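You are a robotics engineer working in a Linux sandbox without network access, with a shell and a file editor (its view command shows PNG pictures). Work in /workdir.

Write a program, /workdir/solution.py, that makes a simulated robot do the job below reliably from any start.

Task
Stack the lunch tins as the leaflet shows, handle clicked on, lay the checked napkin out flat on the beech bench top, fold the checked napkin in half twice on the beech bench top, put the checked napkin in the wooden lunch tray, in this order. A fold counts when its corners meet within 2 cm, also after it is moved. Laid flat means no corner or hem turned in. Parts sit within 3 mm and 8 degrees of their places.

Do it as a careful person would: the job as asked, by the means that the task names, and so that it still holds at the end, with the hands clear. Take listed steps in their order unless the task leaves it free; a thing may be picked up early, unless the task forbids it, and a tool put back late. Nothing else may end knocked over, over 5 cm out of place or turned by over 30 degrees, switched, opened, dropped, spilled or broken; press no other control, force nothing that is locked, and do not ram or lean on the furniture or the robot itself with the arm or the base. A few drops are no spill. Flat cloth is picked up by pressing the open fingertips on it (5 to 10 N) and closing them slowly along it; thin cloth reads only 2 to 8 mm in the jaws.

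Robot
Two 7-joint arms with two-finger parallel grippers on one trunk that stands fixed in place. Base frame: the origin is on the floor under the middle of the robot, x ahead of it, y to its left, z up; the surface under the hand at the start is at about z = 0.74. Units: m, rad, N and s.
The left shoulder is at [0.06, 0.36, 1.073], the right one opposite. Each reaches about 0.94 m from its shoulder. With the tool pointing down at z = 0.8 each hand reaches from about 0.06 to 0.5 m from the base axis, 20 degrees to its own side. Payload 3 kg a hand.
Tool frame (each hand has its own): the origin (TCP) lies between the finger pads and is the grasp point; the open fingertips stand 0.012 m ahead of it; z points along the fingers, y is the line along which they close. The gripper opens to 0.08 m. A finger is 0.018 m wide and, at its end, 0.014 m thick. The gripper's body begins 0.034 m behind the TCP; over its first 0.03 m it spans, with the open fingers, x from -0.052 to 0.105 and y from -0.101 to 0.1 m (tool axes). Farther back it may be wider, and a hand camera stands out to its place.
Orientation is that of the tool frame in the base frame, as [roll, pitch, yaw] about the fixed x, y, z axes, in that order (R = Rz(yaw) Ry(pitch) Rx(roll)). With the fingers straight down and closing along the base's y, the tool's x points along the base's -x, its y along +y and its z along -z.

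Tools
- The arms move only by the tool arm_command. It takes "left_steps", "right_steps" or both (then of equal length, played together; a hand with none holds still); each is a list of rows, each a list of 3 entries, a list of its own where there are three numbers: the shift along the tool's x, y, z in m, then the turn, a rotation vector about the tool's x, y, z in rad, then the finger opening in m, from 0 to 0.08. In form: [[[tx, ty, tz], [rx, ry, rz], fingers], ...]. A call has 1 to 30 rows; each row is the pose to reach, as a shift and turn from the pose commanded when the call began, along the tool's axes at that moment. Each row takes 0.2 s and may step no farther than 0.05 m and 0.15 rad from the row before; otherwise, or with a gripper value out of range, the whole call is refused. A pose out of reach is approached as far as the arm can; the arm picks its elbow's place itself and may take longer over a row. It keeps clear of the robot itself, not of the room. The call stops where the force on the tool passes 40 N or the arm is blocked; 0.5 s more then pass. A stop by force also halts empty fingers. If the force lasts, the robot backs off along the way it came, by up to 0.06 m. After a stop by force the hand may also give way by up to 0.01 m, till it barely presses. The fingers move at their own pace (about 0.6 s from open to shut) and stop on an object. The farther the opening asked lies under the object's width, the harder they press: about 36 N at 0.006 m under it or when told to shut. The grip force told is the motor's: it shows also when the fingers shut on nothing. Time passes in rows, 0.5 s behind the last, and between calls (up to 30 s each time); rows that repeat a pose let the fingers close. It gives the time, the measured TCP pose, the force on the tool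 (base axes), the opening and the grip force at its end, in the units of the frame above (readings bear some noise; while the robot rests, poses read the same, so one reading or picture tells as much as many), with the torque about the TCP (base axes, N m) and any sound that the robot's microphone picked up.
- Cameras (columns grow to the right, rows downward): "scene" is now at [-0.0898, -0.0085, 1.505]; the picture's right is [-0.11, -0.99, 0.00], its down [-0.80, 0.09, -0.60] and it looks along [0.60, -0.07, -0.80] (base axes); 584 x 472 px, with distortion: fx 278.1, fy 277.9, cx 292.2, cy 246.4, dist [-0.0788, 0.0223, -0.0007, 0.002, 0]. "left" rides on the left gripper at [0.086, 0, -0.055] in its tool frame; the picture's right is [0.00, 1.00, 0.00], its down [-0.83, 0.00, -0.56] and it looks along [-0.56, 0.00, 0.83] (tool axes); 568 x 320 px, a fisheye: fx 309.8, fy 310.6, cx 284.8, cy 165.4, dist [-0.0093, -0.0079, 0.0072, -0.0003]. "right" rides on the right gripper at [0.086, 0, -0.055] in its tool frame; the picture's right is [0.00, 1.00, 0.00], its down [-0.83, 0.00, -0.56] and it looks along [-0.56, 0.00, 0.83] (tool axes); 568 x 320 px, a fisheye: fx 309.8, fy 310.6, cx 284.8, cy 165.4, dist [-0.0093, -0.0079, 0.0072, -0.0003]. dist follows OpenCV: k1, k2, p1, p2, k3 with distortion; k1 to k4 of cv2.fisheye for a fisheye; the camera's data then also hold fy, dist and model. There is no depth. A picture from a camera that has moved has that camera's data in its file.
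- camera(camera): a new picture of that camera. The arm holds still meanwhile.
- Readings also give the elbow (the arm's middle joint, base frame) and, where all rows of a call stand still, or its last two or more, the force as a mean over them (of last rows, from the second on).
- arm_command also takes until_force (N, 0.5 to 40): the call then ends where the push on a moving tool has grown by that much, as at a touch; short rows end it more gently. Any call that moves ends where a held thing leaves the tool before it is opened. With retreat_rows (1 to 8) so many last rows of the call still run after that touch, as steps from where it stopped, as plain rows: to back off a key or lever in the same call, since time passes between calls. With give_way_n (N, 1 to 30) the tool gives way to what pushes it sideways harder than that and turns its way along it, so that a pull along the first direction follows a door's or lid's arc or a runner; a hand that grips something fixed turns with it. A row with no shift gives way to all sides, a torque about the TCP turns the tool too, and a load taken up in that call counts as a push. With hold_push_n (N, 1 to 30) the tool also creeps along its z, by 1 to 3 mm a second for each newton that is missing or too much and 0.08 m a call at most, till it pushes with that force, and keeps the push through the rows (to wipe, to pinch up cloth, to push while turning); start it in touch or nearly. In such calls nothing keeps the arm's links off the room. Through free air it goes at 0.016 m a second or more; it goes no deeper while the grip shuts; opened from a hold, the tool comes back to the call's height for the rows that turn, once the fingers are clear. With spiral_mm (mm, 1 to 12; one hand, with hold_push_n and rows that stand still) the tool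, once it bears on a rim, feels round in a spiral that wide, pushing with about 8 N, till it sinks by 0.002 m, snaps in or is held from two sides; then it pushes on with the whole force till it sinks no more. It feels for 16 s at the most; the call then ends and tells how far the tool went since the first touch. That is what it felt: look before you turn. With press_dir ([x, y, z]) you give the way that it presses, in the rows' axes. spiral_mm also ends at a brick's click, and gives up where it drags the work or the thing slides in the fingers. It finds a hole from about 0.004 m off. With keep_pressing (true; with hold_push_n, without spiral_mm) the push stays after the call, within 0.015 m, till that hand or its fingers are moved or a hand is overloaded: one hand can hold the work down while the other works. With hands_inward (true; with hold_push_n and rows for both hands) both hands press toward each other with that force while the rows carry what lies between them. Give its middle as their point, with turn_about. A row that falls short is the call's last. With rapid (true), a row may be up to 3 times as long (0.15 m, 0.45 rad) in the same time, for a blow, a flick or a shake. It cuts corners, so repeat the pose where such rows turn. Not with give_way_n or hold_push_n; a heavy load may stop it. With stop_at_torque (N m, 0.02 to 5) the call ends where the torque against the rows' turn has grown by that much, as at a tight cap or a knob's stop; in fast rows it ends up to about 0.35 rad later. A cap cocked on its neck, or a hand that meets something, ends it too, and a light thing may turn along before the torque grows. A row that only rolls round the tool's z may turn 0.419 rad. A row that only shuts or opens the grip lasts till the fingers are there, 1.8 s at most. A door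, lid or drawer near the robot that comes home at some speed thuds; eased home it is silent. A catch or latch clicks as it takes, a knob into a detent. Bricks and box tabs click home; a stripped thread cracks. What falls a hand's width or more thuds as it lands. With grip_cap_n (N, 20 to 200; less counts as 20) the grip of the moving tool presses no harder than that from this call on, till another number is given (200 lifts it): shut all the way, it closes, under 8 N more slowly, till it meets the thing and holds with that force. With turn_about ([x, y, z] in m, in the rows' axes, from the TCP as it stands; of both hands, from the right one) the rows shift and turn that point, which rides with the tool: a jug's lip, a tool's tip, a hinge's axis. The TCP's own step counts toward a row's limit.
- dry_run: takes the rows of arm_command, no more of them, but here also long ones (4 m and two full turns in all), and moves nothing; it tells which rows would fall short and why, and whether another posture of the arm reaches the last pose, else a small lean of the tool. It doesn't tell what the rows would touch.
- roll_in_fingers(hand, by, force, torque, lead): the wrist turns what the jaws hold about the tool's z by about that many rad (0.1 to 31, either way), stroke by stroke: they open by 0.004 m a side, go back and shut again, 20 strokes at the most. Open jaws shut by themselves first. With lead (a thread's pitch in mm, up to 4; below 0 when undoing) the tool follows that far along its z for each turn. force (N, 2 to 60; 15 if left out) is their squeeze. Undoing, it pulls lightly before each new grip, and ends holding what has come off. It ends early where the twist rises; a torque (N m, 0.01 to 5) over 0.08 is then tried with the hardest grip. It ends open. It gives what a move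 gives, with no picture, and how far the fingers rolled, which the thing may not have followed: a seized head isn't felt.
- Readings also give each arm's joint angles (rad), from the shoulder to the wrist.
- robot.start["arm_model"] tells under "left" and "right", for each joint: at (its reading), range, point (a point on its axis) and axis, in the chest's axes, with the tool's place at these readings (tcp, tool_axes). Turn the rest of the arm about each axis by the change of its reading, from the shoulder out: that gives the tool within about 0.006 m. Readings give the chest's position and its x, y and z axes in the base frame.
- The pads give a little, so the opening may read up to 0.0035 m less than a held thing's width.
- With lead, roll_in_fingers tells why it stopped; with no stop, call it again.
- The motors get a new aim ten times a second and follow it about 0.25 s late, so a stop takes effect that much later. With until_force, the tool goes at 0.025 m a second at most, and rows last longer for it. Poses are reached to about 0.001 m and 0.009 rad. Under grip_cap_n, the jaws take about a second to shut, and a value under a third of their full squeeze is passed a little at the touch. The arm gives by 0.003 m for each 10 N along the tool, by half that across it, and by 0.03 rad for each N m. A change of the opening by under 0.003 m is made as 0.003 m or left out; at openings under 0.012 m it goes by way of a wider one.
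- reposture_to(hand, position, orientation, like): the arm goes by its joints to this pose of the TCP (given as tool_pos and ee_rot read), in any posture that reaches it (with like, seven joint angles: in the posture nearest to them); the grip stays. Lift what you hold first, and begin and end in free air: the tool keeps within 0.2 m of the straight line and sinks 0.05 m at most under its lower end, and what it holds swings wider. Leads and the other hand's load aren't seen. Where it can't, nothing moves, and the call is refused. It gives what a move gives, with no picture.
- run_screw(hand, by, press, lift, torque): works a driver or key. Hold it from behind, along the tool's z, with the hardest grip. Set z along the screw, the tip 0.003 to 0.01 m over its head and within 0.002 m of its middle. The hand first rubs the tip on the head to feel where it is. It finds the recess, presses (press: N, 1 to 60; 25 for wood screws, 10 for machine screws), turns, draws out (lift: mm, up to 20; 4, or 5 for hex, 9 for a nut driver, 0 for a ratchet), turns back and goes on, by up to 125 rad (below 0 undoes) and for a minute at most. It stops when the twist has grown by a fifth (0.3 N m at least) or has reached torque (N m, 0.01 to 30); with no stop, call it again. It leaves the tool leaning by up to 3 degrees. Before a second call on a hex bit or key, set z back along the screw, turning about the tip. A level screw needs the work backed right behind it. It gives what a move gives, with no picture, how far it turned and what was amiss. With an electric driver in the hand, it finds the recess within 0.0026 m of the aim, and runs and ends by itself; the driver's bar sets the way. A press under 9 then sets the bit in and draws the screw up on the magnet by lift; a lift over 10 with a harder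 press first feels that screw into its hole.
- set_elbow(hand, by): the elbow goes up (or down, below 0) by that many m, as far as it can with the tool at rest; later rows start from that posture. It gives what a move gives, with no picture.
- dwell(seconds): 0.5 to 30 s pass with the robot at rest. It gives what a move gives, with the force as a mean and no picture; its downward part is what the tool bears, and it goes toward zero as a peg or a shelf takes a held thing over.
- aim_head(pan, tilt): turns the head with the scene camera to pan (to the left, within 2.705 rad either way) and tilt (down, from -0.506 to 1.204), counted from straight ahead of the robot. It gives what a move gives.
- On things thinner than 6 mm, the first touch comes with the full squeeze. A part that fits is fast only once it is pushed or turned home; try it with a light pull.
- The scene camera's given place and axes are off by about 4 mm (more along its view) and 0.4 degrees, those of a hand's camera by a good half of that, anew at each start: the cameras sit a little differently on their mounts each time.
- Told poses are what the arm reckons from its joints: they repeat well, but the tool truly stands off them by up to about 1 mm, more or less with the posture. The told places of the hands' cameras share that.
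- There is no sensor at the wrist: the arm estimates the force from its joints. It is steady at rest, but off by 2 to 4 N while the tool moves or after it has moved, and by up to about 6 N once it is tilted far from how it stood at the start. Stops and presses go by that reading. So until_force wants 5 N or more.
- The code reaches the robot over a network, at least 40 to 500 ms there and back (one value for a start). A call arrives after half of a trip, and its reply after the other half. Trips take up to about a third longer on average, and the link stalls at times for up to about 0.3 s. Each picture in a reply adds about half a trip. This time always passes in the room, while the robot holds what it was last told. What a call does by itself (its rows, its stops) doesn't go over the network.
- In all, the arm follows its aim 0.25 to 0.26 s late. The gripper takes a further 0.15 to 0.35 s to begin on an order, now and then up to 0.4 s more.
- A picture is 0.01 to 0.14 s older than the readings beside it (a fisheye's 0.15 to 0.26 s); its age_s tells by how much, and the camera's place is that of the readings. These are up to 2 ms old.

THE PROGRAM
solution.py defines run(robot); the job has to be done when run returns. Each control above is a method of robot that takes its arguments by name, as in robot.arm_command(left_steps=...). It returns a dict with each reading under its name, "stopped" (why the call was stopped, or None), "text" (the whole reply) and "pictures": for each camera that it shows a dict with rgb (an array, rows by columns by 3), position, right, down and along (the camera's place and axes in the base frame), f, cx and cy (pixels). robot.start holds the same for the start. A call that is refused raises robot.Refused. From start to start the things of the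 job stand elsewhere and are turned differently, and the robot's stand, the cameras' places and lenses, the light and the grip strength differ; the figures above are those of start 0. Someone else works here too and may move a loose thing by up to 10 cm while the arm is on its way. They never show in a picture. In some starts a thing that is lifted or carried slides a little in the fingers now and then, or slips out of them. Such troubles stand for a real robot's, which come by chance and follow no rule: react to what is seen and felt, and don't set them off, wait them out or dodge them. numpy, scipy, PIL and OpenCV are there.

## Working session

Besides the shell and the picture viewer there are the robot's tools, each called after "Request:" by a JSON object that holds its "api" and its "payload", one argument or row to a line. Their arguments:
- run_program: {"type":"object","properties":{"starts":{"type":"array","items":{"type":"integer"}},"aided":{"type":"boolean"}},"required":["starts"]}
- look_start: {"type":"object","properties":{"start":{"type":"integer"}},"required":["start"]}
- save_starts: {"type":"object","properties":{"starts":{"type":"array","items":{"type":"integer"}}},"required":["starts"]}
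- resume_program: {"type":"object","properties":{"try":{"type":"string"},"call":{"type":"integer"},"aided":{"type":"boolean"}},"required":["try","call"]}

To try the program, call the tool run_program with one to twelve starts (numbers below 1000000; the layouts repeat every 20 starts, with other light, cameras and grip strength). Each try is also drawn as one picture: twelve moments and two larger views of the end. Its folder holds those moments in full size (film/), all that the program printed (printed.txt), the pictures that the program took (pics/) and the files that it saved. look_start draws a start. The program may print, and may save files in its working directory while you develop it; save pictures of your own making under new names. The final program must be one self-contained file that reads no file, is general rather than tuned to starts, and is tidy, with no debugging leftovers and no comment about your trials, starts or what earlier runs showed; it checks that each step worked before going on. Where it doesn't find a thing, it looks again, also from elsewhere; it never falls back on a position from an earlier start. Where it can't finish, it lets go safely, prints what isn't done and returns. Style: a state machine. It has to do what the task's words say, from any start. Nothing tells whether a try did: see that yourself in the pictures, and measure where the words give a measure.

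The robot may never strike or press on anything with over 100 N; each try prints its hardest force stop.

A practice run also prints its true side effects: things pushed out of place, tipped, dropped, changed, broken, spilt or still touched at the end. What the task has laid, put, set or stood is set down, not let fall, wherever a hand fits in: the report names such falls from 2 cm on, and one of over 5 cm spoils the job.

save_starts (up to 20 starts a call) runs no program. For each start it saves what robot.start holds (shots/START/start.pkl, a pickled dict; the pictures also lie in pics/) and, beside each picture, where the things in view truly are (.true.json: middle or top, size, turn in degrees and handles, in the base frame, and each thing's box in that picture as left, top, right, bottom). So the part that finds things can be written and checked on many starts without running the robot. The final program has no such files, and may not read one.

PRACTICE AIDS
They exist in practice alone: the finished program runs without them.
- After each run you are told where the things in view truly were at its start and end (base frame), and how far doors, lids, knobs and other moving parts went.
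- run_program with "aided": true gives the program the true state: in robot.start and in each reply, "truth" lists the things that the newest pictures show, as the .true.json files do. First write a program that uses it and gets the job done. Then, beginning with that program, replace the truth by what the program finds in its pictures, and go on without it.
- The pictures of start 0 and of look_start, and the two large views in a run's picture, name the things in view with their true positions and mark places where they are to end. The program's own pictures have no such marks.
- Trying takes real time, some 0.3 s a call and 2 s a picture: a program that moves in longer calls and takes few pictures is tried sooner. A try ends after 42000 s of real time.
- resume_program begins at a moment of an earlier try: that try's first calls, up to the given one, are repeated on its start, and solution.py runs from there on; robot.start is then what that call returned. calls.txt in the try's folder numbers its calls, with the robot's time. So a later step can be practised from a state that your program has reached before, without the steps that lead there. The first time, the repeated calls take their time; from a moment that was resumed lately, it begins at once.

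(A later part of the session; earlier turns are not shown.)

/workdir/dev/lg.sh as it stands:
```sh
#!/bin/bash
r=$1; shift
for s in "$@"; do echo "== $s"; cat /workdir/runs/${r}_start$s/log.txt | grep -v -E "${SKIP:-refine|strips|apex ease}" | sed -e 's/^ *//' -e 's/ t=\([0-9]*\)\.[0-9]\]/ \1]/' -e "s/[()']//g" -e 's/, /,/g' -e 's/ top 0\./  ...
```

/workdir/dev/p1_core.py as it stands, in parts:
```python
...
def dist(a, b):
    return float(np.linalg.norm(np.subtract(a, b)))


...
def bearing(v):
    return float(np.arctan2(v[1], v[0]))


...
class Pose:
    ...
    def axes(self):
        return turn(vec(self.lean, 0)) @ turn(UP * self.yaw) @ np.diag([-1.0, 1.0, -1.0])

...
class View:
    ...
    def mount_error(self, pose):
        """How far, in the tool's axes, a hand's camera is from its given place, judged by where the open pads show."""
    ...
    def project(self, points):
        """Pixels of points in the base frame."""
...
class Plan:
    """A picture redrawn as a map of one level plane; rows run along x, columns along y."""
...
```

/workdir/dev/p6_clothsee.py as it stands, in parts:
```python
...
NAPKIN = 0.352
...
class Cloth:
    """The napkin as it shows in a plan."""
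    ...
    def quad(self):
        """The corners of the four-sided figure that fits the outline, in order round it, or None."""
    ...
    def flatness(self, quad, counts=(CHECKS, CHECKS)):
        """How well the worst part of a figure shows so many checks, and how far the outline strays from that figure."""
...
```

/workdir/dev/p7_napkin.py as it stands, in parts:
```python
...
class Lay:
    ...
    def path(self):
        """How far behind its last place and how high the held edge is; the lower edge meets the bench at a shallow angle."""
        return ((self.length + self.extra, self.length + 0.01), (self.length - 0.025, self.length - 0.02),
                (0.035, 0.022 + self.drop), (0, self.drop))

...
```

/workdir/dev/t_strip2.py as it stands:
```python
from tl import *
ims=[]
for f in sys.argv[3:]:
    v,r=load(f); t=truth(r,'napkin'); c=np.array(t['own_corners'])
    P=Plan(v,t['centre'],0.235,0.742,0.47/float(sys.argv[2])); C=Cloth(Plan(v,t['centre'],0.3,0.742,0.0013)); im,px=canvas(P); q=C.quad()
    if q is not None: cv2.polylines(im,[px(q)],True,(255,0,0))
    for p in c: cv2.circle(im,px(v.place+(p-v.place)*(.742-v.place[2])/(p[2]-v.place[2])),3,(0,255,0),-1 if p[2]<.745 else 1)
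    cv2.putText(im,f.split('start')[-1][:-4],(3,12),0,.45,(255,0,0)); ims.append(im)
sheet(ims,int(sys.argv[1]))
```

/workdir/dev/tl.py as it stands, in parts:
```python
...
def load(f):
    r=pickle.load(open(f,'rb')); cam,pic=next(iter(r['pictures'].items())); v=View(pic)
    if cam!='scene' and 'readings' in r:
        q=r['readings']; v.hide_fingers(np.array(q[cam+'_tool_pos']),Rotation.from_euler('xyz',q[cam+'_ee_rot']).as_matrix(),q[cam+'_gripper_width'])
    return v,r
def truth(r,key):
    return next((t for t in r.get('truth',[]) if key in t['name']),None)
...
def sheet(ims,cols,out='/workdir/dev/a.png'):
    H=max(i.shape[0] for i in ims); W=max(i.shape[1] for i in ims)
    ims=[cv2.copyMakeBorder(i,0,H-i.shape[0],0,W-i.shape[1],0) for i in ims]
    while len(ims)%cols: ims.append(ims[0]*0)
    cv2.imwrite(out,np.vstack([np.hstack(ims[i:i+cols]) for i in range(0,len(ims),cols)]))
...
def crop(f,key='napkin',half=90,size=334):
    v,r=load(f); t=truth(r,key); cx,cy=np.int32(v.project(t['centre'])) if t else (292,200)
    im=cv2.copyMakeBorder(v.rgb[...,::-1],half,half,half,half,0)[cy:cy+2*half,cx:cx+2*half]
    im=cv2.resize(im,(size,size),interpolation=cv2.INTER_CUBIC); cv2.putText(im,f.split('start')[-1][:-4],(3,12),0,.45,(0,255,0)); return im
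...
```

View /workdir/dev/a.png

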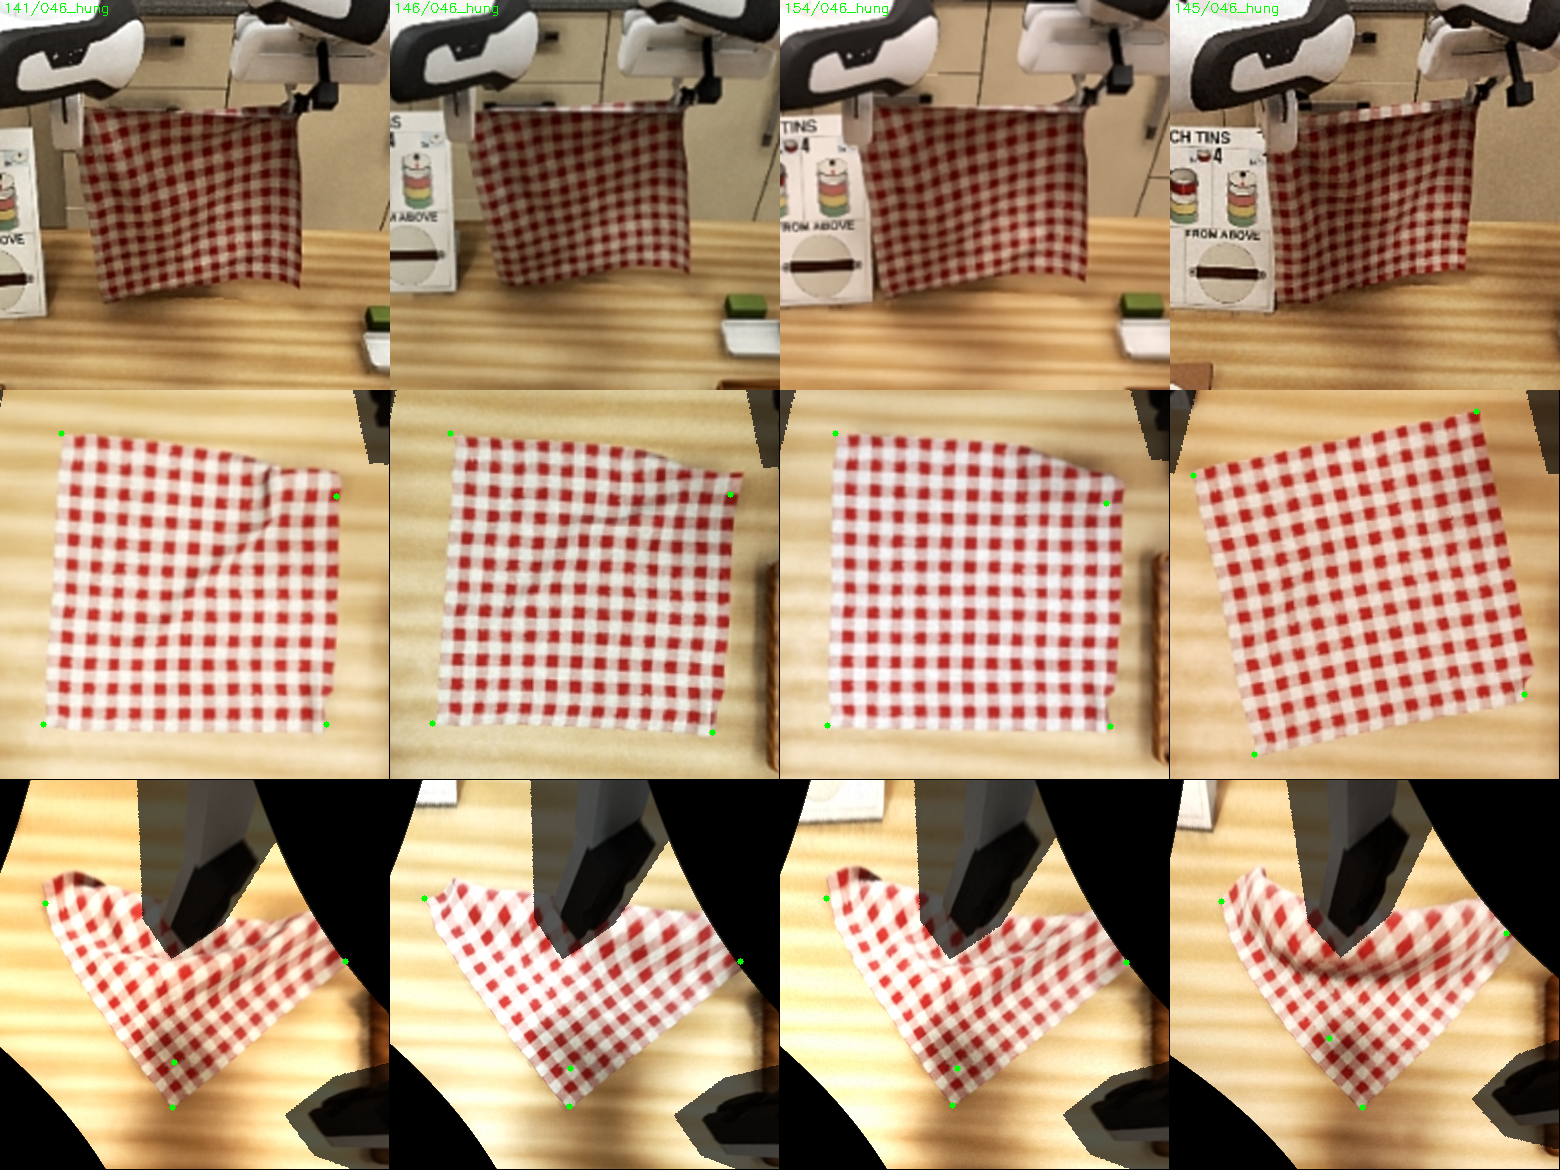

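```bash
cd /workdir/dev; for s in 141 144 146 154 149 150 145 148 143 159 147 152; do ./lg.sh 058 $s | grep -E "^==|hung|take_apex|take_far|^span" | head -5 | cut -c1-130; done; R=../runs/058_start; python3 - <<'E'
from tl import *
sheet([crop('../runs/058_start%d/034_hung.pkl'%s,half=95,size=390) for s in (141,146,154,145,150,148,144,143)],4)
E
```

```text
== 141
[27 55] take_far_end open 0.46 ^874 [[545,-236,19],[633,-437,117],[584,-261,0],[454,-51,14]] P50,206
span 0.4039 0.9415 0.7854
[34 69] hung open 0.34 top 1.014 [[381,-75,28],[326,-283,256],[346,-80,15],[403,125,273]] P37,313
[39 77] take_apex open 0.52 ^790 [[470,-94,0],[610,-332,29],[408,-92,0],[690,85,27]] P62,277
== 144
[27 49] take_far_end open 0.44 ^874 [[524,-327,4],[632,-533,116],[602,-321,0],[441,-152,13]] P78,193
span 0.4028 0.9387 0.7854
[34 63] hung open 0.31 top 1.013 [[396,-194,25],[346,-399,254],[376,-205,7],[380,15,271]] P29,311
[39 71] take_apex open 0.52 ^790 [[459,-202,0],[631,-421,28],[409,-205,5],[676,0,29]] P50,279
== 146
[27 52] take_far_end open 0.39 ^875 [[633,-260,0],[633,-391,118],[607,-235,0],[456,-3,13]] P36,176
span 0.4048 0.8748 -0.7854
[34 67] hung open 0.35 top 1.019 [[428,-42,22],[346,-237,255],[369,-30,19],[434,171,277]] P60,314
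[39 76] take_apex open 0.53 ^791 [[481,-53,0],[629,-288,29],[428,-51,5],[717,150,0]] P53,279
== 154
[27 50] take_far_end open 0.43 ^874 [[524,-242,23],[633,-448,116],[594,-264,0],[457,-60,17]] P76,194
span 0.4011 0.9478 0.7854
[34 64] hung open 0.34 top 1.012 [[381,-89,24],[325,-291,256],[350,-89,15],[404,117,269]] P32,312
[39 72] take_apex open 0.52 ^789 [[462,-106,0],[609,-341,27],[410,-99,0],[698,75,26]] P52,278
== 149
[27 54] take_far_end open 0.43 ^873 [[545,-345,22],[642,-540,116],[603,-349,0],[491,-141,17]] P62,211
span 0.4042 0.9527 0.7854
[34 69] hung open 0.32 top 1.019 [[411,-178,26],[354,-379,254],[394,-183,11],[433,29,277]] P23,309
[39 77] take_apex open 0.53 ^790 [[492,-196,0],[637,-429,28],[437,-189,5],[719,-13,29]] P55,275
== 150
[27 56] take_far_end open 0.40 ^865 [[624,-246,0],[637,-416,115],[590,-261,0],[434,-50,11]] P37,198
span 0.4035 0.789 -0.7854
[34 74] hung open 0.30 top 1.019 [[326,-83,6],[279,-297,255],[287,-90,14],[343,108,277]] P40,317
[39 85] take_apex open 0.43 ^782 [[383,-91,0],[569,-332,29],[371,-110,4],[614,65,41]] P22,281
== 145
[27 60] take_far_end open 0.40 ^873 [[538,-247,3],[637,-481,117],[613,-407,0],[383,-166,13]] P140,175
span 0.3993 0.6829 0.7854
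[34 78] hung open 0.29 top 1.011 [[398,-132,12],[355,-347,255],[316,-171,1],[380,51,267]] P91,311
[39 88] take_apex open 0.48 ^807 [[496,-123,0],[642,-368,31],[400,-168,0],[687,28,4]] P106,243
== 148
[27 58] take_far_end open 0.48 ^873 [[561,-293,16],[643,-535,118],[576,-357,0],[444,-172,14]] P67,168
span 0.3975 0.8972 0.7854
[34 75] hung open 0.35 top 1.029 [[428,-187,14],[380,-397,255],[376,-191,20],[411,-8,288]] P52,312
[39 85] take_apex open 0.40 ^798 [[511,-181,0],[665,-418,31],[455,-195,5],[714,-19,18]] P57,260
== 143
[27 52] take_far_end open 0.45 ^875 [[513,-235,0],[633,-434,116],[593,-241,0],[449,-45,14]] P80,200
span 0.4104 0.9518 0.7854
[34 67] hung open 0.33 top 1.016 [[385,-73,28],[325,-283,256],[356,-80,14],[405,133,275]] P32,315
[39 76] take_apex open 0.53 ^791 [[466,-93,0],[609,-332,28],[411,-90,0],[694,90,27]] P55,279
== 159
[27 52] take_far_end open 0.48 ^872 [[552,-183,0],[638,-428,117],[599,-275,0],[420,-83,14]] P103,166
span 0.3955 0.9063 0.7854
[34 68] hung open 0.33 top 1.018 [[411,-51,8],[343,-252,254],[385,-62,10],[450,126,277]] P28,312
[39 77] take_apex open 0.42 ^808 [[488,-71,0],[621,-330,30],[446,-79,0],[739,58,8]] P42,282
== 147
[37 64] take_far_end open 0.23 ^877 [[604,-435,0],[601,-539,54],[656,-499,57],[483,-305,0]] P68,100
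span 0.2697 0.702 -0.7854
[57 113] take_far_end open 0.58 ^872 [[556,-355,0],[492,-128,4],[553,-328,0],[644,-528,116]]
span 0.4092 0.9723 0.7854
== 152
[27 52] take_far_end open 0.27 ^889 [[615,-281,3],[645,-496,99],[577,-321,0],[540,-159,9]] P55,143
span 0.3335 0.3228 0.0
[55 111] take_far_end open 0.36 ^874 [[477,-309,1],[454,-195,0],[640,-378,0],[652,-504,117]] P116,172
span 0.3359 0.7689 -0.7854
```

View /workdir/dev/a.png

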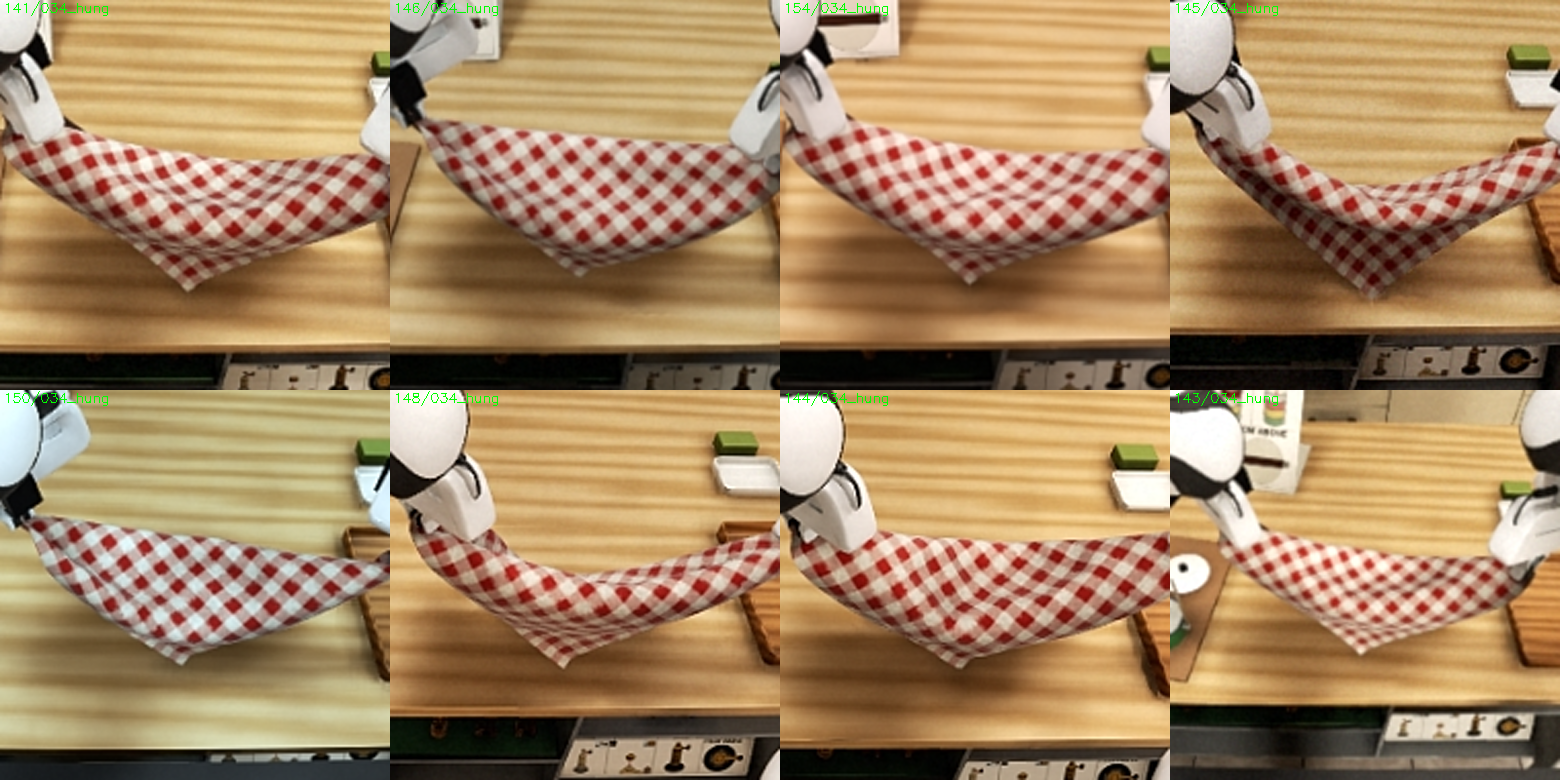

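```bash
cd /workdir/dev; cat > t_tuck2.py <<'E'
from tl import *
rows=[]
for run in sys.argv[1:]:
  for d in sorted(glob.glob(f'../runs/{run}_start*/')):
    fs=sorted(glob.glob(d+'*_flatten.pkl')+glob.glob(d+'*_take_apex.pkl'))
    for a,f in zip(fs,fs[1:]):
        if 'apex' not in a or 'flatten' not in f: continue
        v,r=load(f); t=truth(r,'napkin'); ta=truth(load(a)[1],'napkin')
        if not t or not ta: continue
        k=np.array(ta['own_corners']); k=k[np.argsort(k[:,1])][1:3]; k=k[np.argsort(k[:,0])]
        c=np.array(t['own_corners'])[:,:2]; m=c.mean(0); o=np.argsort([ (bearing(p-m))%(2*np.pi) for p in c]); c=c[o]
        e=[int(1000*(NAPKIN-dist(c[j],c[(j+1)%4]))) for j in range(4)]
        rows.append((int(dist(*k)*1000),np.int32((k[1]-k[0])*1000).tolist(),d[8:11],d[17:-1],e if t['lies_open']>.8 else t['lies_open']))
for r in sorted(rows): print(*r)
E
python3 t_tuck2.py 053 054 057 058 | tr -d ',' | column -c 200
```

```text
bash: column: command not found
```

```bash
cd /workdir/dev; python3 t_tuck2.py 053 054 057 058 | tr -d ',' | paste - - 
```

```text
14 [12 -8 0] 057 150 [13 8 34 16]	15 [10 -12 -1] 057 141 0.51
18 [17 5 0] 054 116 [2 16 14 0]	22 [12 -14 -13] 057 141 0.52
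22 [12 19 -4] 058 150 [12 17 6 0]	23 [13 -18 0] 054 133 0.47
26 [10 -23 -5] 054 125 [10 12 3 1]	26 [17 -18 -2] 053 128 0.47
28 [20 17 8] 053 128 0.48	30 [9 -29 -4] 057 141 [5 9 64 23]
30 [13 -26 -4] 057 140 [-2 13 6 2]	34 [28 -20 -5] 053 126 [5 15 4 0]
34 [32 -10 1] 057 150 [7 16 66 44]	34 [34 -3 0] 058 147 [8 12 45 5]
35 [31 -15 -4] 053 123 [4 32 9 -2]	38 [37 1 -1] 053 127 [4 15 5 0]
39 [16 36 3] 053 123 0.7	40 [1 -39 -6] 053 125 [11 19 26 4]
40 [28 27 10] 053 133 [69 25 47 5]	41 [40 6 0] 053 2 [4 11 2 1]
42 [27 32 0] 054 2 [9 14 -3 0]	42 [40 -12 -5] 054 123 [5 12 49 6]
42 [41 8 0] 058 159 [3 22 12 -2]	43 [10 42 7] 054 133 0.63
44 [26 35 0] 053 110 [0 14 8 -2]	46 [44 12 0] 057 154 [4 14 19 6]
46 [45 3 -1] 054 9 [1 20 9 -1]	47 [39 24 0] 053 128 [1 11 33 16]
48 [46 -11 -6] 054 126 [10 21 5 -1]	50 [50 2 -5] 058 144 [-2 11 102 44]
52 [52 -6 0] 058 154 [0 9 82 13]	53 [52 -2 -5] 058 146 [0 12 63 5]
55 [54 -7 -5] 058 149 [6 23 69 3]	55 [55 -3 0] 058 143 [3 6 25 -2]
57 [54 -16 0] 053 131 [3 15 57 3]	57 [55 14 -5] 058 148 [9 21 6 0]
58 [18 55 -4] 057 146 [5 23 4 10]	58 [50 26 -12] 057 144 0.48
58 [57 -7 0] 054 133 [0 9 7 5]	61 [57 -19 0] 058 152 [10 23 -2 1]
62 [62 -2 0] 058 141 [0 10 76 11]	66 [66 6 -8] 057 144 0.23
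67 [66 -13 5] 054 117 [8 15 7 7]	71 [69 -14 -1] 053 133 [11 14 15 12]
72 [68 23 0] 054 118 [8 7 9 -1]	75 [75 1 -3] 054 128 [3 12 98 28]
83 [67 48 3] 057 143 [8 11 7 -2]	85 [51 -68 2] 057 145 0.48
86 [80 32 0] 057 143 [7 15 45 30]	106 [95 45 0] 058 145 [6 18 5 1]
133 [129 -28 7] 057 157 [4 12 1 2]	136 [80 -110 0] 057 144 [11 29 161 14]
137 [119 -69 0] 057 148 [2 19 11 1]	153 [148 -38 3] 057 146 [17 16 20 7]
167 [163 -39 0] 057 144 [5 13 41 3]	177 [153 89 1] 054 135 [1 9 7 -2]
177 [166 -62 0] 054 110 [0 7 10 3]	179 [175 -32 0] 057 158 [4 12 7 0]
181 [181 4 0] 057 148 [4 13 32 6]	185 [174 -64 0] 057 150 [1 16 12 0]
193 [183 -60 0] 057 145 [0 7 5 2]	198 [182 80 0] 053 135 [0 10 8 -1]
224 [224 -19 -1] 057 154 [11 11 6 4]	
```

```bash
cd /workdir/dev; R=../runs/058_start; python3 t_strip2.py 4 390 ${R}148/051_flatten.pkl ${R}148/069_flatten.pkl ${R}148/088_flatten.pkl ${R}148/106_flatten.pkl ${R}159/051_flatten.pkl ${R}159/069_flatten.pkl ${R}159/087_flatten.pkl ${R}145/051_flatten.pkl ${R}147/081_flatten.pkl ${R}147/100_flatten.pkl ${R}147/118_flatten.pkl ${R}152/100_flatten.pkl; for s in 148 159 147; do ./lg.sh 058 $s | grep -E "^==|hung|flatten open|press|plan" | tail -n +8 | cut -c1-130; done
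```

```text
plan [0.548,-0.216] 96.6463 1 0.0202
[46 100] hung open 0.10 top 1.107 [[842,-372,34],[824,-337,352],[784,-24,350],[784,-30,15]] P315,320
[51 114] flatten open 0.97 ^754 [[756,-375,0],[411,-399,0],[375,-70,13],[715,-25,4]]
[58 t=129] press [r,1.8,13.2,9]
[61 t=136] press [l,1.8,13.2,8]
plan [0.608,-0.216] 96.6463 -1.0 0.0207
[64 141] hung open 0.12 top 1.094 [[372,-423,334],[385,-405,22],[338,-76,14],[332,-90,353]] P312,332
[69 153] flatten open 0.97 ^756 [[800,-369,8],[460,-403,0],[417,-63,6],[764,-30,11]]
[76 t=168] press [r,13.4,13.2,9]
[77 t=170] press [r,13.4,13.3,10]
[80 t=178] press [l,2.2,13.2,6]
plan [0.548,-0.236] 96.6463 1.0 0.0214
[83 183] hung open 0.09 top 1.092 [[846,-397,31],[821,-372,333],[785,-32,346],[808,-49,20]] P304,327
[88 195] flatten open 0.97 ^758 [[742,-398,4],[397,-415,2],[362,-87,17],[703,-48,0]]
[95 t=210] press [r,2.0,13.2,6]
[98 t=217] press [l,2.2,13.1,7]
plan [0.608,-0.216] 96.6463 -1.0 0.0207
[101 222] hung open 0.10 top 1.102 [[372,-422,348],[394,-394,21],[329,-74,14],[332,-88,336]] P322,326
[106 234] flatten open 0.97 ^754 [[801,-369,7],[458,-399,0],[418,-58,7],[762,-31,0]]
plan [0.565,-0.116] 90.9167 1 0.0232
[46 92] hung open 0.11 top 1.106 [[838,-308,39],[828,-264,351],[827,58,334],[811,38,15]] P315,320
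[51 103] flatten open 0.97 ^756 [[759,-297,0],[420,-288,0],[403,41,6],[751,57,2]]
[58 t=116] press [r,1.8,13.5,9]
[61 t=122] press [l,1.6,13.6,8]
plan [0.565,-0.116] 90.9167 -1.0 0.0232
[64 127] hung open 0.11 top 1.095 [[308,-287,339],[341,-244,37],[309,38,14],[304,27,354]] P284,306
[69 138] flatten open 0.93 ^760 [[740,-288,0],[428,-260,0],[391,49,9],[741,50,6]]
[76 t=153] press [r,1.8,13.6,8]
[79 t=159] press [l,1.8,13.6,8]
plan [0.565,-0.116] 90.9167 -1.0 0.0232
[82 165] hung open 0.11 top 1.106 [[292,-296,15],[310,43,25],[303,48,363],[310,-283,361]] P331,338
[87 176] flatten open 0.90 ^752 [[396,-294,0],[397,48,0],[680,57,8],[678,-291,8]]
[94 t=190] press [r,2.4,13.6,8]
[97 t=196] press [l,2.2,13.6,8]
plan [0.565,-0.116] 90.9167 -1.0 0.0232
[100 201] hung open 0.13 top 1.108 [[307,-301,46],[338,38,65],[302,36,367],[308,-287,335]] P289,304
[105 212] flatten open 0.90 ^768 [[421,-298,0],[453,35,0],[711,46,8],[725,-285,22]]
[112 t=225] press [r,2.4,13.7,9]
[115 t=232] press [l,2.0,13.8,8]
plan [0.565,-0.116] 90.9167 -1.0 0.0232
[64 127] hung open 0.30 top 1.017 [[401,-166,18],[449,42,265],[402,-196,20],[343,-361,252]] P30,290
[73 t=143] press [l,1.8,13.6,8]
plan [0.565,-0.172] 96.4171 1 0.0204
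[76 148] hung open 0.13 top 1.108 [[784,-327,35],[820,15,17],[804,16,348],[843,-302,351]] P320,322
[81 159] flatten open 0.96 ^758 [[721,-342,0],[736,4,10],[393,-20,8],[415,-359,0]]
[88 t=172] press [r,2.3,13.0,9]
[91 t=178] press [l,1.6,13.1,8]
plan [0.585,-0.212] 96.4171 -1.0 0.0305
[94 183] hung open 0.13 top 1.109 [[349,-418,337],[310,-88,368],[337,-108,18],[391,-369,61]] P269,283
[100 195] flatten open 0.92 ^758 [[780,-374,2],[747,-32,3],[400,-90,4],[527,-340,0]]
[107 t=208] press [r,2.1,13.1,7]
[110 t=215] press [l,1.8,13.4,9]
plan [0.565,-0.192] 96.4171 1.0 0.0201
[113 221] hung open 0.13 top 1.104 [[802,-6,18],[811,-16,335],[839,-336,363],[826,-334,26]] P317,322
[118 233] flatten open 0.97 ^757 [[717,-10,0],[380,-57,0],[407,-387,8],[751,-353,0]]
```

View /workdir/dev/a.png

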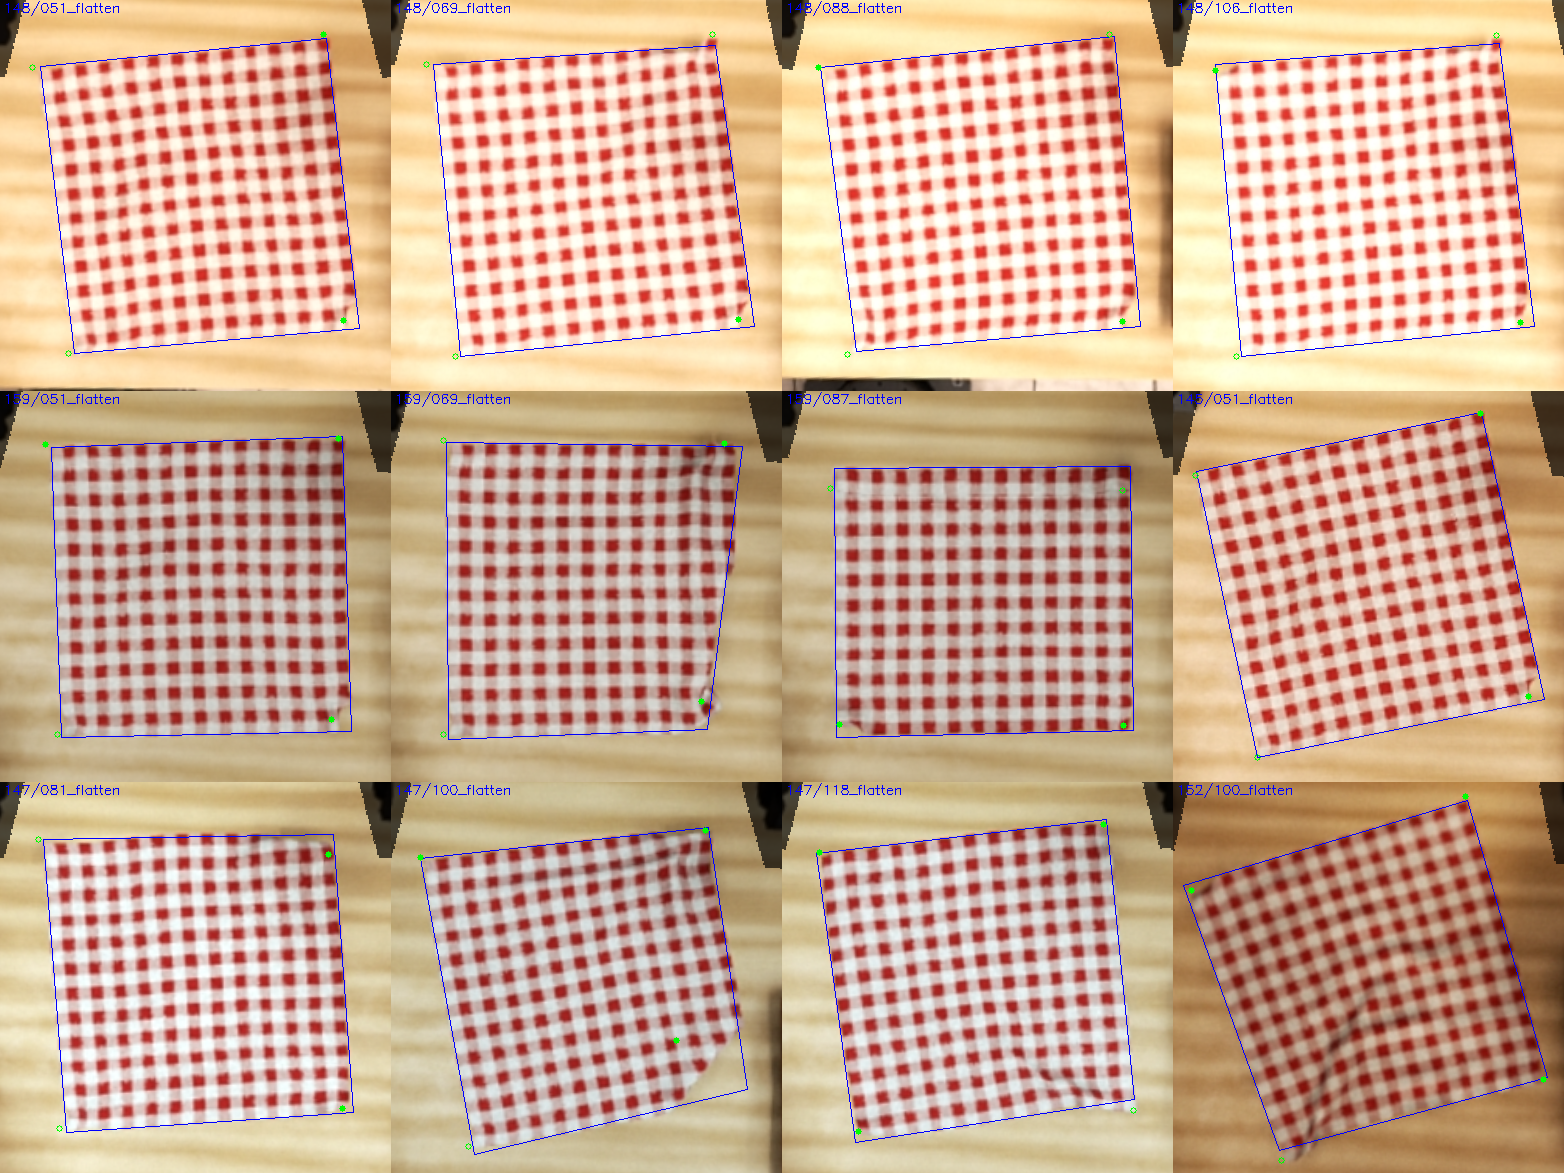

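```bash
cd /workdir/dev; cat > t_tip.py <<'E'
from tl import *
ims=[]
for run,k in (('058',1),('057',1)):
  for d in sorted(glob.glob(f'../runs/{run}_start*/')):
    n=0
    for f in sorted(glob.glob(d+'*_close_look.pkl')+glob.glob(d+'*_on_border.pkl')):
        v,r=load(f); t=truth(r,'napkin')
        if not t or t['lies_open']<0.88: continue
        c=np.array(t['own_corners'][k]); D=dist(c,v.place); u=v.project(c)
        if D>0.27 or not(25<u[0]<543 and 25<u[1]<295) or n>1: continue
        h=int(310*0.035/D); n+=1
        im=cv2.copyMakeBorder(v.rgb[...,::-1],h,h,h,h,0)[int(u[1]):int(u[1])+2*h,int(u[0]):int(u[0])+2*h][::-1,::-1]
        im=cv2.resize(im,(220,220),interpolation=cv2.INTER_CUBIC); cv2.putText(im,f[8:11]+f.split('start')[-1][:8]+' z%d'%(c[2]*1000-741),(3,12),0,.45,(255,0,0)); cv2.circle(im,(110,110),2,(0,255,0),-1); ims.append(im)
sheet(ims[:35],7)
E
python3 t_tip.py
```

```text
(no output)
```

View /workdir/dev/a.png

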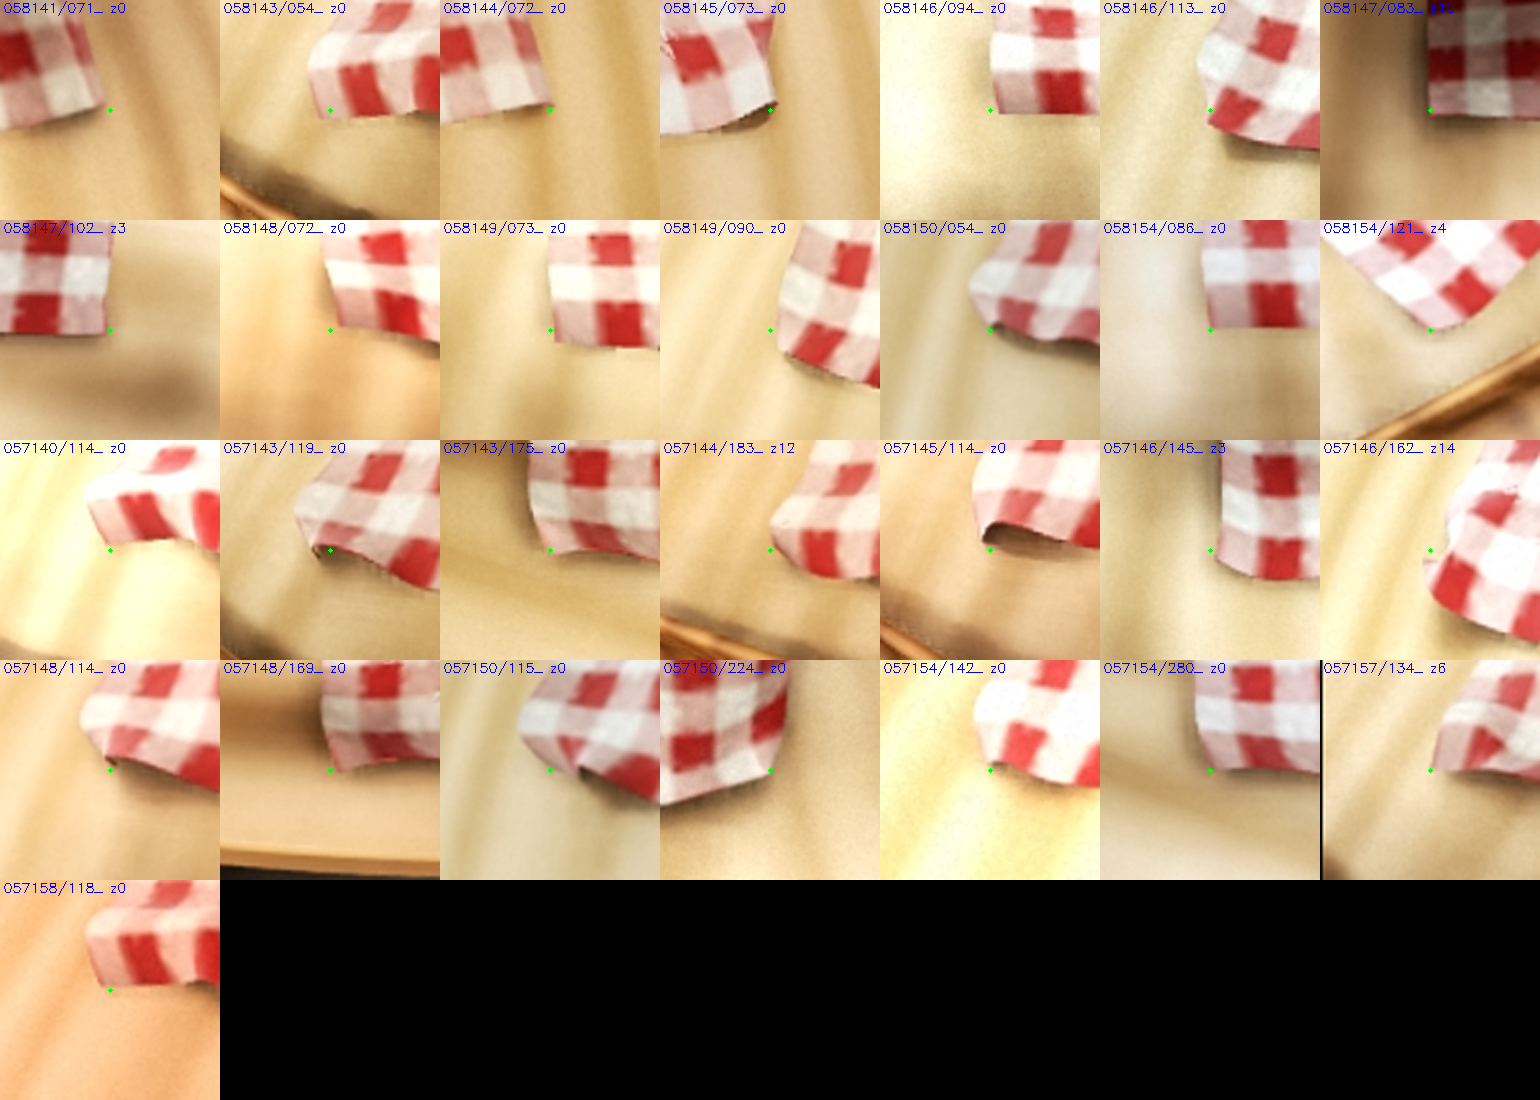

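```bash
cd /workdir/dev; python3 - <<'E'
import re
s=open('tl.py').read()
s=s.replace("def truth(r,key):","""_M={}
def loadc(f):
    v,r=load(f); h=next(iter(r['pictures'])); q=r['readings']
    if h=='scene': return v,r
    class P: point=np.array(q[h+'_tool_pos']); axes=Rotation.from_euler('xyz',q[h+'_ee_rot']).as_matrix()
    k=(os.path.dirname(f),h)
    if k not in _M:
        for g in sorted(glob.glob(k[0]+'/*.pkl'))[::-1]+[None]:
            if g is None: _M[k]=np.zeros(3); break
            w,s=load(g); u=s['readings']
            if h in s['pictures'] and u[h+'_gripper_width']>.0785:
                class Q: point=np.array(u[h+'_tool_pos']); axes=Rotation.from_euler('xyz',u[h+'_ee_rot']).as_matrix()
                _M[k]=w.mount_error(Q); break
    v.place+=P.axes@_M[k]; return v,r
def truth(r,key):""")
open('tl.py','w').write(s)
E
cat > t_flat.py <<'E'
from tl import *
rows=[]
for run in sys.argv[1:]:
  for f in sorted(glob.glob(f'../runs/{run}_start*/*_flatten.pkl')):
        v,r=loadc(f); t=truth(r,'napkin')
        if not t or t['lies_open']<0.88: continue
        c=np.array(t['own_corners'])[:,:2]
        e=max(int(1000*(NAPKIN-dist(c[k],c[(k+1)%4]))) for k in range(4))
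        C=Cloth(Plan(v,t['centre'],0.31,0.742,0.00145)); q=C.quad()
        if q is None: continue
        ma,la=C.flatness(q); sd=np.linalg.norm(q-np.roll(q,1,0),axis=1)-NAPKIN
        rows.append((e,'%s/%s o%.2f z%d|s%d a%.2f m%.2f g%d'%(f[9:11],f.split('start')[1][:7],t['lies_open'],t['top_z']*1000-741,sd.min()*1000,C.area/NAPKIN**2,ma,la*1000)))
for r in sorted(rows): print(*r)
E
python3 t_flat.py 053 054 057 058 | pr -3 -t -w 170
```

```text
2 58/144/069 o0.99 z7|s-1 a1.01 m0.95 g8		 15 58/146/110 o0.99 z12|s-6 a1.00 m0.90 g10		  33 53/128/215 o0.94 z20|s-24 a0.95 m0.02 g9
3 58/141/069 o1.00 z7|s0 a1.01 m0.96 g6			 16 54/116/049 o0.95 z16|s-23 a0.96 m0.36 g12		  34 57/150/222 o0.99 z15|s0 a1.01 m0.84 g22
4 53/127/132 o0.99 z7|s-2 a1.00 m0.96 g6		 16 57/150/112 o0.97 z15|s-11 a0.98 m0.80 g12		  35 53/128/199 o0.98 z16|s-10 a0.99 m0.47 g12
7 57/145/111 o0.98 z10|s-6 a0.99 m0.97 g5		 17 57/141/196 o0.98 z22|s-3 a0.99 m0.36 g13		  38 57/150/240 o0.97 z21|s-15 a0.97 m-0.01 g20
8 54/128/067 o0.98 z11|s-5 a1.00 m0.91 g7		 17 57/144/180 o0.98 z17|s-3 a1.00 m0.93 g7		  40 58/159/069 o0.93 z19|s-41 a0.94 m0.16 g11
9 54/116/066 o0.97 z11|s-9 a0.98 m0.81 g8		 17 58/150/051 o0.96 z12|s-9 a0.97 m0.91 g10		  41 57/144/162 o0.92 z26|s-29 a0.94 m-0.13 g13
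9 54/118/049 o0.99 z15|s-2 a1.00 m0.96 g13		 18 53/128/233 o0.97 z13|s-6 a0.98 m0.71 g12		  42 58/149/070 o0.96 z26|s-21 a0.97 m0.22 g9
9 54/133/144 o0.98 z13|s-4 a1.00 m0.75 g8		 18 58/145/051 o0.98 z12|s-3 a0.99 m0.84 g19		  45 57/143/172 o0.97 z13|s-4 a0.99 m0.75 g31
9 54/135/049 o0.99 z13|s-3 a1.00 m0.97 g9		 19 57/148/111 o0.98 z14|s-10 a0.98 m0.96 g7		  45 58/147/081 o0.96 z17|s-15 a0.98 m0.27 g11
10 53/131/128 o0.99 z18|s-4 a1.01 m0.97 g7		 19 57/154/277 o0.96 z19|s-11 a0.98 m0.23 g9		  49 54/123/049 o0.96 z17|s-16 a0.97 m0.18 g13
10 53/135/111 o0.99 z13|s-4 a0.99 m0.94 g7		 20 53/123/248 o0.95 z19|s-14 a0.97 m0.13 g13		  55 57/141/179 o0.93 z24|s-31 a0.95 m0.14 g14
10 54/110/050 o0.99 z14|s-3 a1.00 m0.95 g12		 20 54/9/049_f o0.97 z16|s-6 a0.99 m0.85 g15		  57 53/131/111 o0.93 z19|s-28 a0.95 m0.32 g12
10 54/9/066_f o0.99 z13|s-6 a0.99 m0.94 g10		 20 57/146/143 o0.94 z14|s-13 a0.95 m0.23 g9		  59 57/141/144 o0.94 z22|s-16 a0.96 m0.06 g14
10 58/145/070 o0.98 z12|s-2 a1.00 m0.81 g11		 20 58/147/118 o0.97 z16|s-11 a0.97 m0.39 g12		  60 58/146/074 o0.93 z32|s-29 a0.95 m0.14 g15
11 53/123/164 o0.98 z14|s-8 a0.99 m0.46 g13		 20 58/149/087 o0.96 z16|s-16 a0.97 m0.89 g11		  61 58/146/091 o0.93 z31|s-26 a0.95 m0.13 g18
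11 53/125/156 o0.97 z12|s-7 a0.99 m0.90 g11		 21 54/126/049 o0.96 z20|s-13 a0.98 m0.78 g8		  63 58/146/051 o0.93 z32|s-31 a0.94 m0.12 g9
11 53/2/134_f o0.98 z8|s-4 a0.99 m0.91 g7		 21 58/148/051 o0.97 z13|s-7 a0.97 m0.80 g16		  64 57/141/128 o0.97 z23|s-17 a0.98 m0.00 g15
11 54/123/066 o0.98 z11|s-10 a0.99 m0.76 g11		 22 53/123/231 o0.94 z18|s-20 a0.95 m-0.08 g9		  66 57/150/187 o0.96 z14|s-16 a0.97 m0.07 g31
11 57/143/116 o0.98 z13|s-6 a0.99 m0.85 g6		 22 57/146/160 o0.97 z15|s-8 a0.99 m0.60 g10		  67 53/123/181 o0.90 z26|s-36 a0.90 m0.10 g8
11 57/154/140 o0.98 z11|s-6 a0.99 m0.80 g9		 22 58/148/088 o0.97 z17|s-8 a0.98 m0.58 g18		  69 53/133/128 o0.88 z16|s-38 a0.88 m-0.11 g13
11 58/148/069 o0.97 z15|s-11 a0.98 m0.35 g16		 22 58/159/051 o0.97 z15|s-4 a0.99 m0.80 g17		  69 58/149/051 o0.91 z24|s-41 a0.93 m0.13 g11
11 58/148/106 o0.97 z13|s-9 a0.98 m0.49 g14		 23 53/123/131 o0.93 z19|s-17 a0.94 m0.04 g12		  69 58/154/119 o0.95 z30|s-36 a0.97 m0.08 g8
12 54/125/049 o0.98 z14|s-4 a0.99 m0.83 g10		 23 57/146/236 o0.97 z18|s-4 a0.99 m0.53 g12		  69 58/159/087 o0.90 z11|s-35 a0.92 m0.14 g15
12 57/157/131 o0.98 z12|s-5 a0.99 m0.93 g8		 23 58/152/100 o0.95 z21|s-17 a0.96 m0.14 g16		  71 53/133/162 o0.88 z24|s-39 a0.89 m-0.06 g13
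12 57/158/115 o0.98 z12|s-6 a0.98 m0.89 g7		 25 58/143/051 o0.96 z20|s-20 a0.97 m0.63 g10		  71 58/154/100 o0.95 z23|s-22 a0.97 m0.08 g19
13 57/140/111 o0.99 z14|s-4 a1.00 m0.79 g8		 26 53/125/139 o0.90 z22|s-39 a0.92 m0.03 g15		  76 58/141/051 o0.93 z24|s-40 a0.94 m0.11 g12
14 53/110/111 o0.98 z13|s-6 a1.00 m0.96 g8		 27 53/123/147 o0.93 z16|s-22 a0.94 m0.09 g9		  76 58/154/083 o0.95 z25|s-22 a0.97 m0.08 g22
14 54/2/050_f o0.97 z13|s-9 a0.98 m0.68 g7		 28 53/133/179 o0.96 z16|s-10 a0.98 m0.15 g12		  78 58/154/067 o0.95 z25|s-21 a0.98 m0.07 g21
14 57/143/190 o0.98 z18|s-3 a0.99 m0.87 g7		 30 57/141/162 o0.98 z21|s-12 a1.00 m0.15 g9		  82 58/154/051 o0.95 z24|s-28 a0.97 m0.07 g15
15 53/126/111 o0.98 z14|s-9 a0.99 m0.80 g9		 32 53/123/115 o0.94 z19|s-26 a0.95 m0.08 g8		  93 58/159/105 o0.90 z27|s-39 a0.91 m0.07 g24
15 53/127/115 o0.98 z13|s-5 a0.99 m0.84 g15		 32 57/148/166 o0.93 z20|s-24 a0.94 m-0.05 g10		  96 58/147/100 o0.92 z17|s-32 a0.93 m-0.12 g53
15 53/133/212 o0.98 z16|s-9 a0.99 m0.72 g10		 33 53/128/180 o0.97 z16|s-7 a0.98 m0.90 g14		  98 54/128/050 o0.91 z27|s-28 a0.93 m-0.08 g27
15 54/117/090 o0.98 z12|s-3 a1.00 m0.92 g9		 33 53/128/182 o0.97 z16|s-7 a0.98 m0.91 g14		  102 58/144/051 o0.94 z27|s-23 a0.96 m0.06 g39
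15 57/148/183 o0.99 z13|s-5 a0.99 m0.94 g12
```

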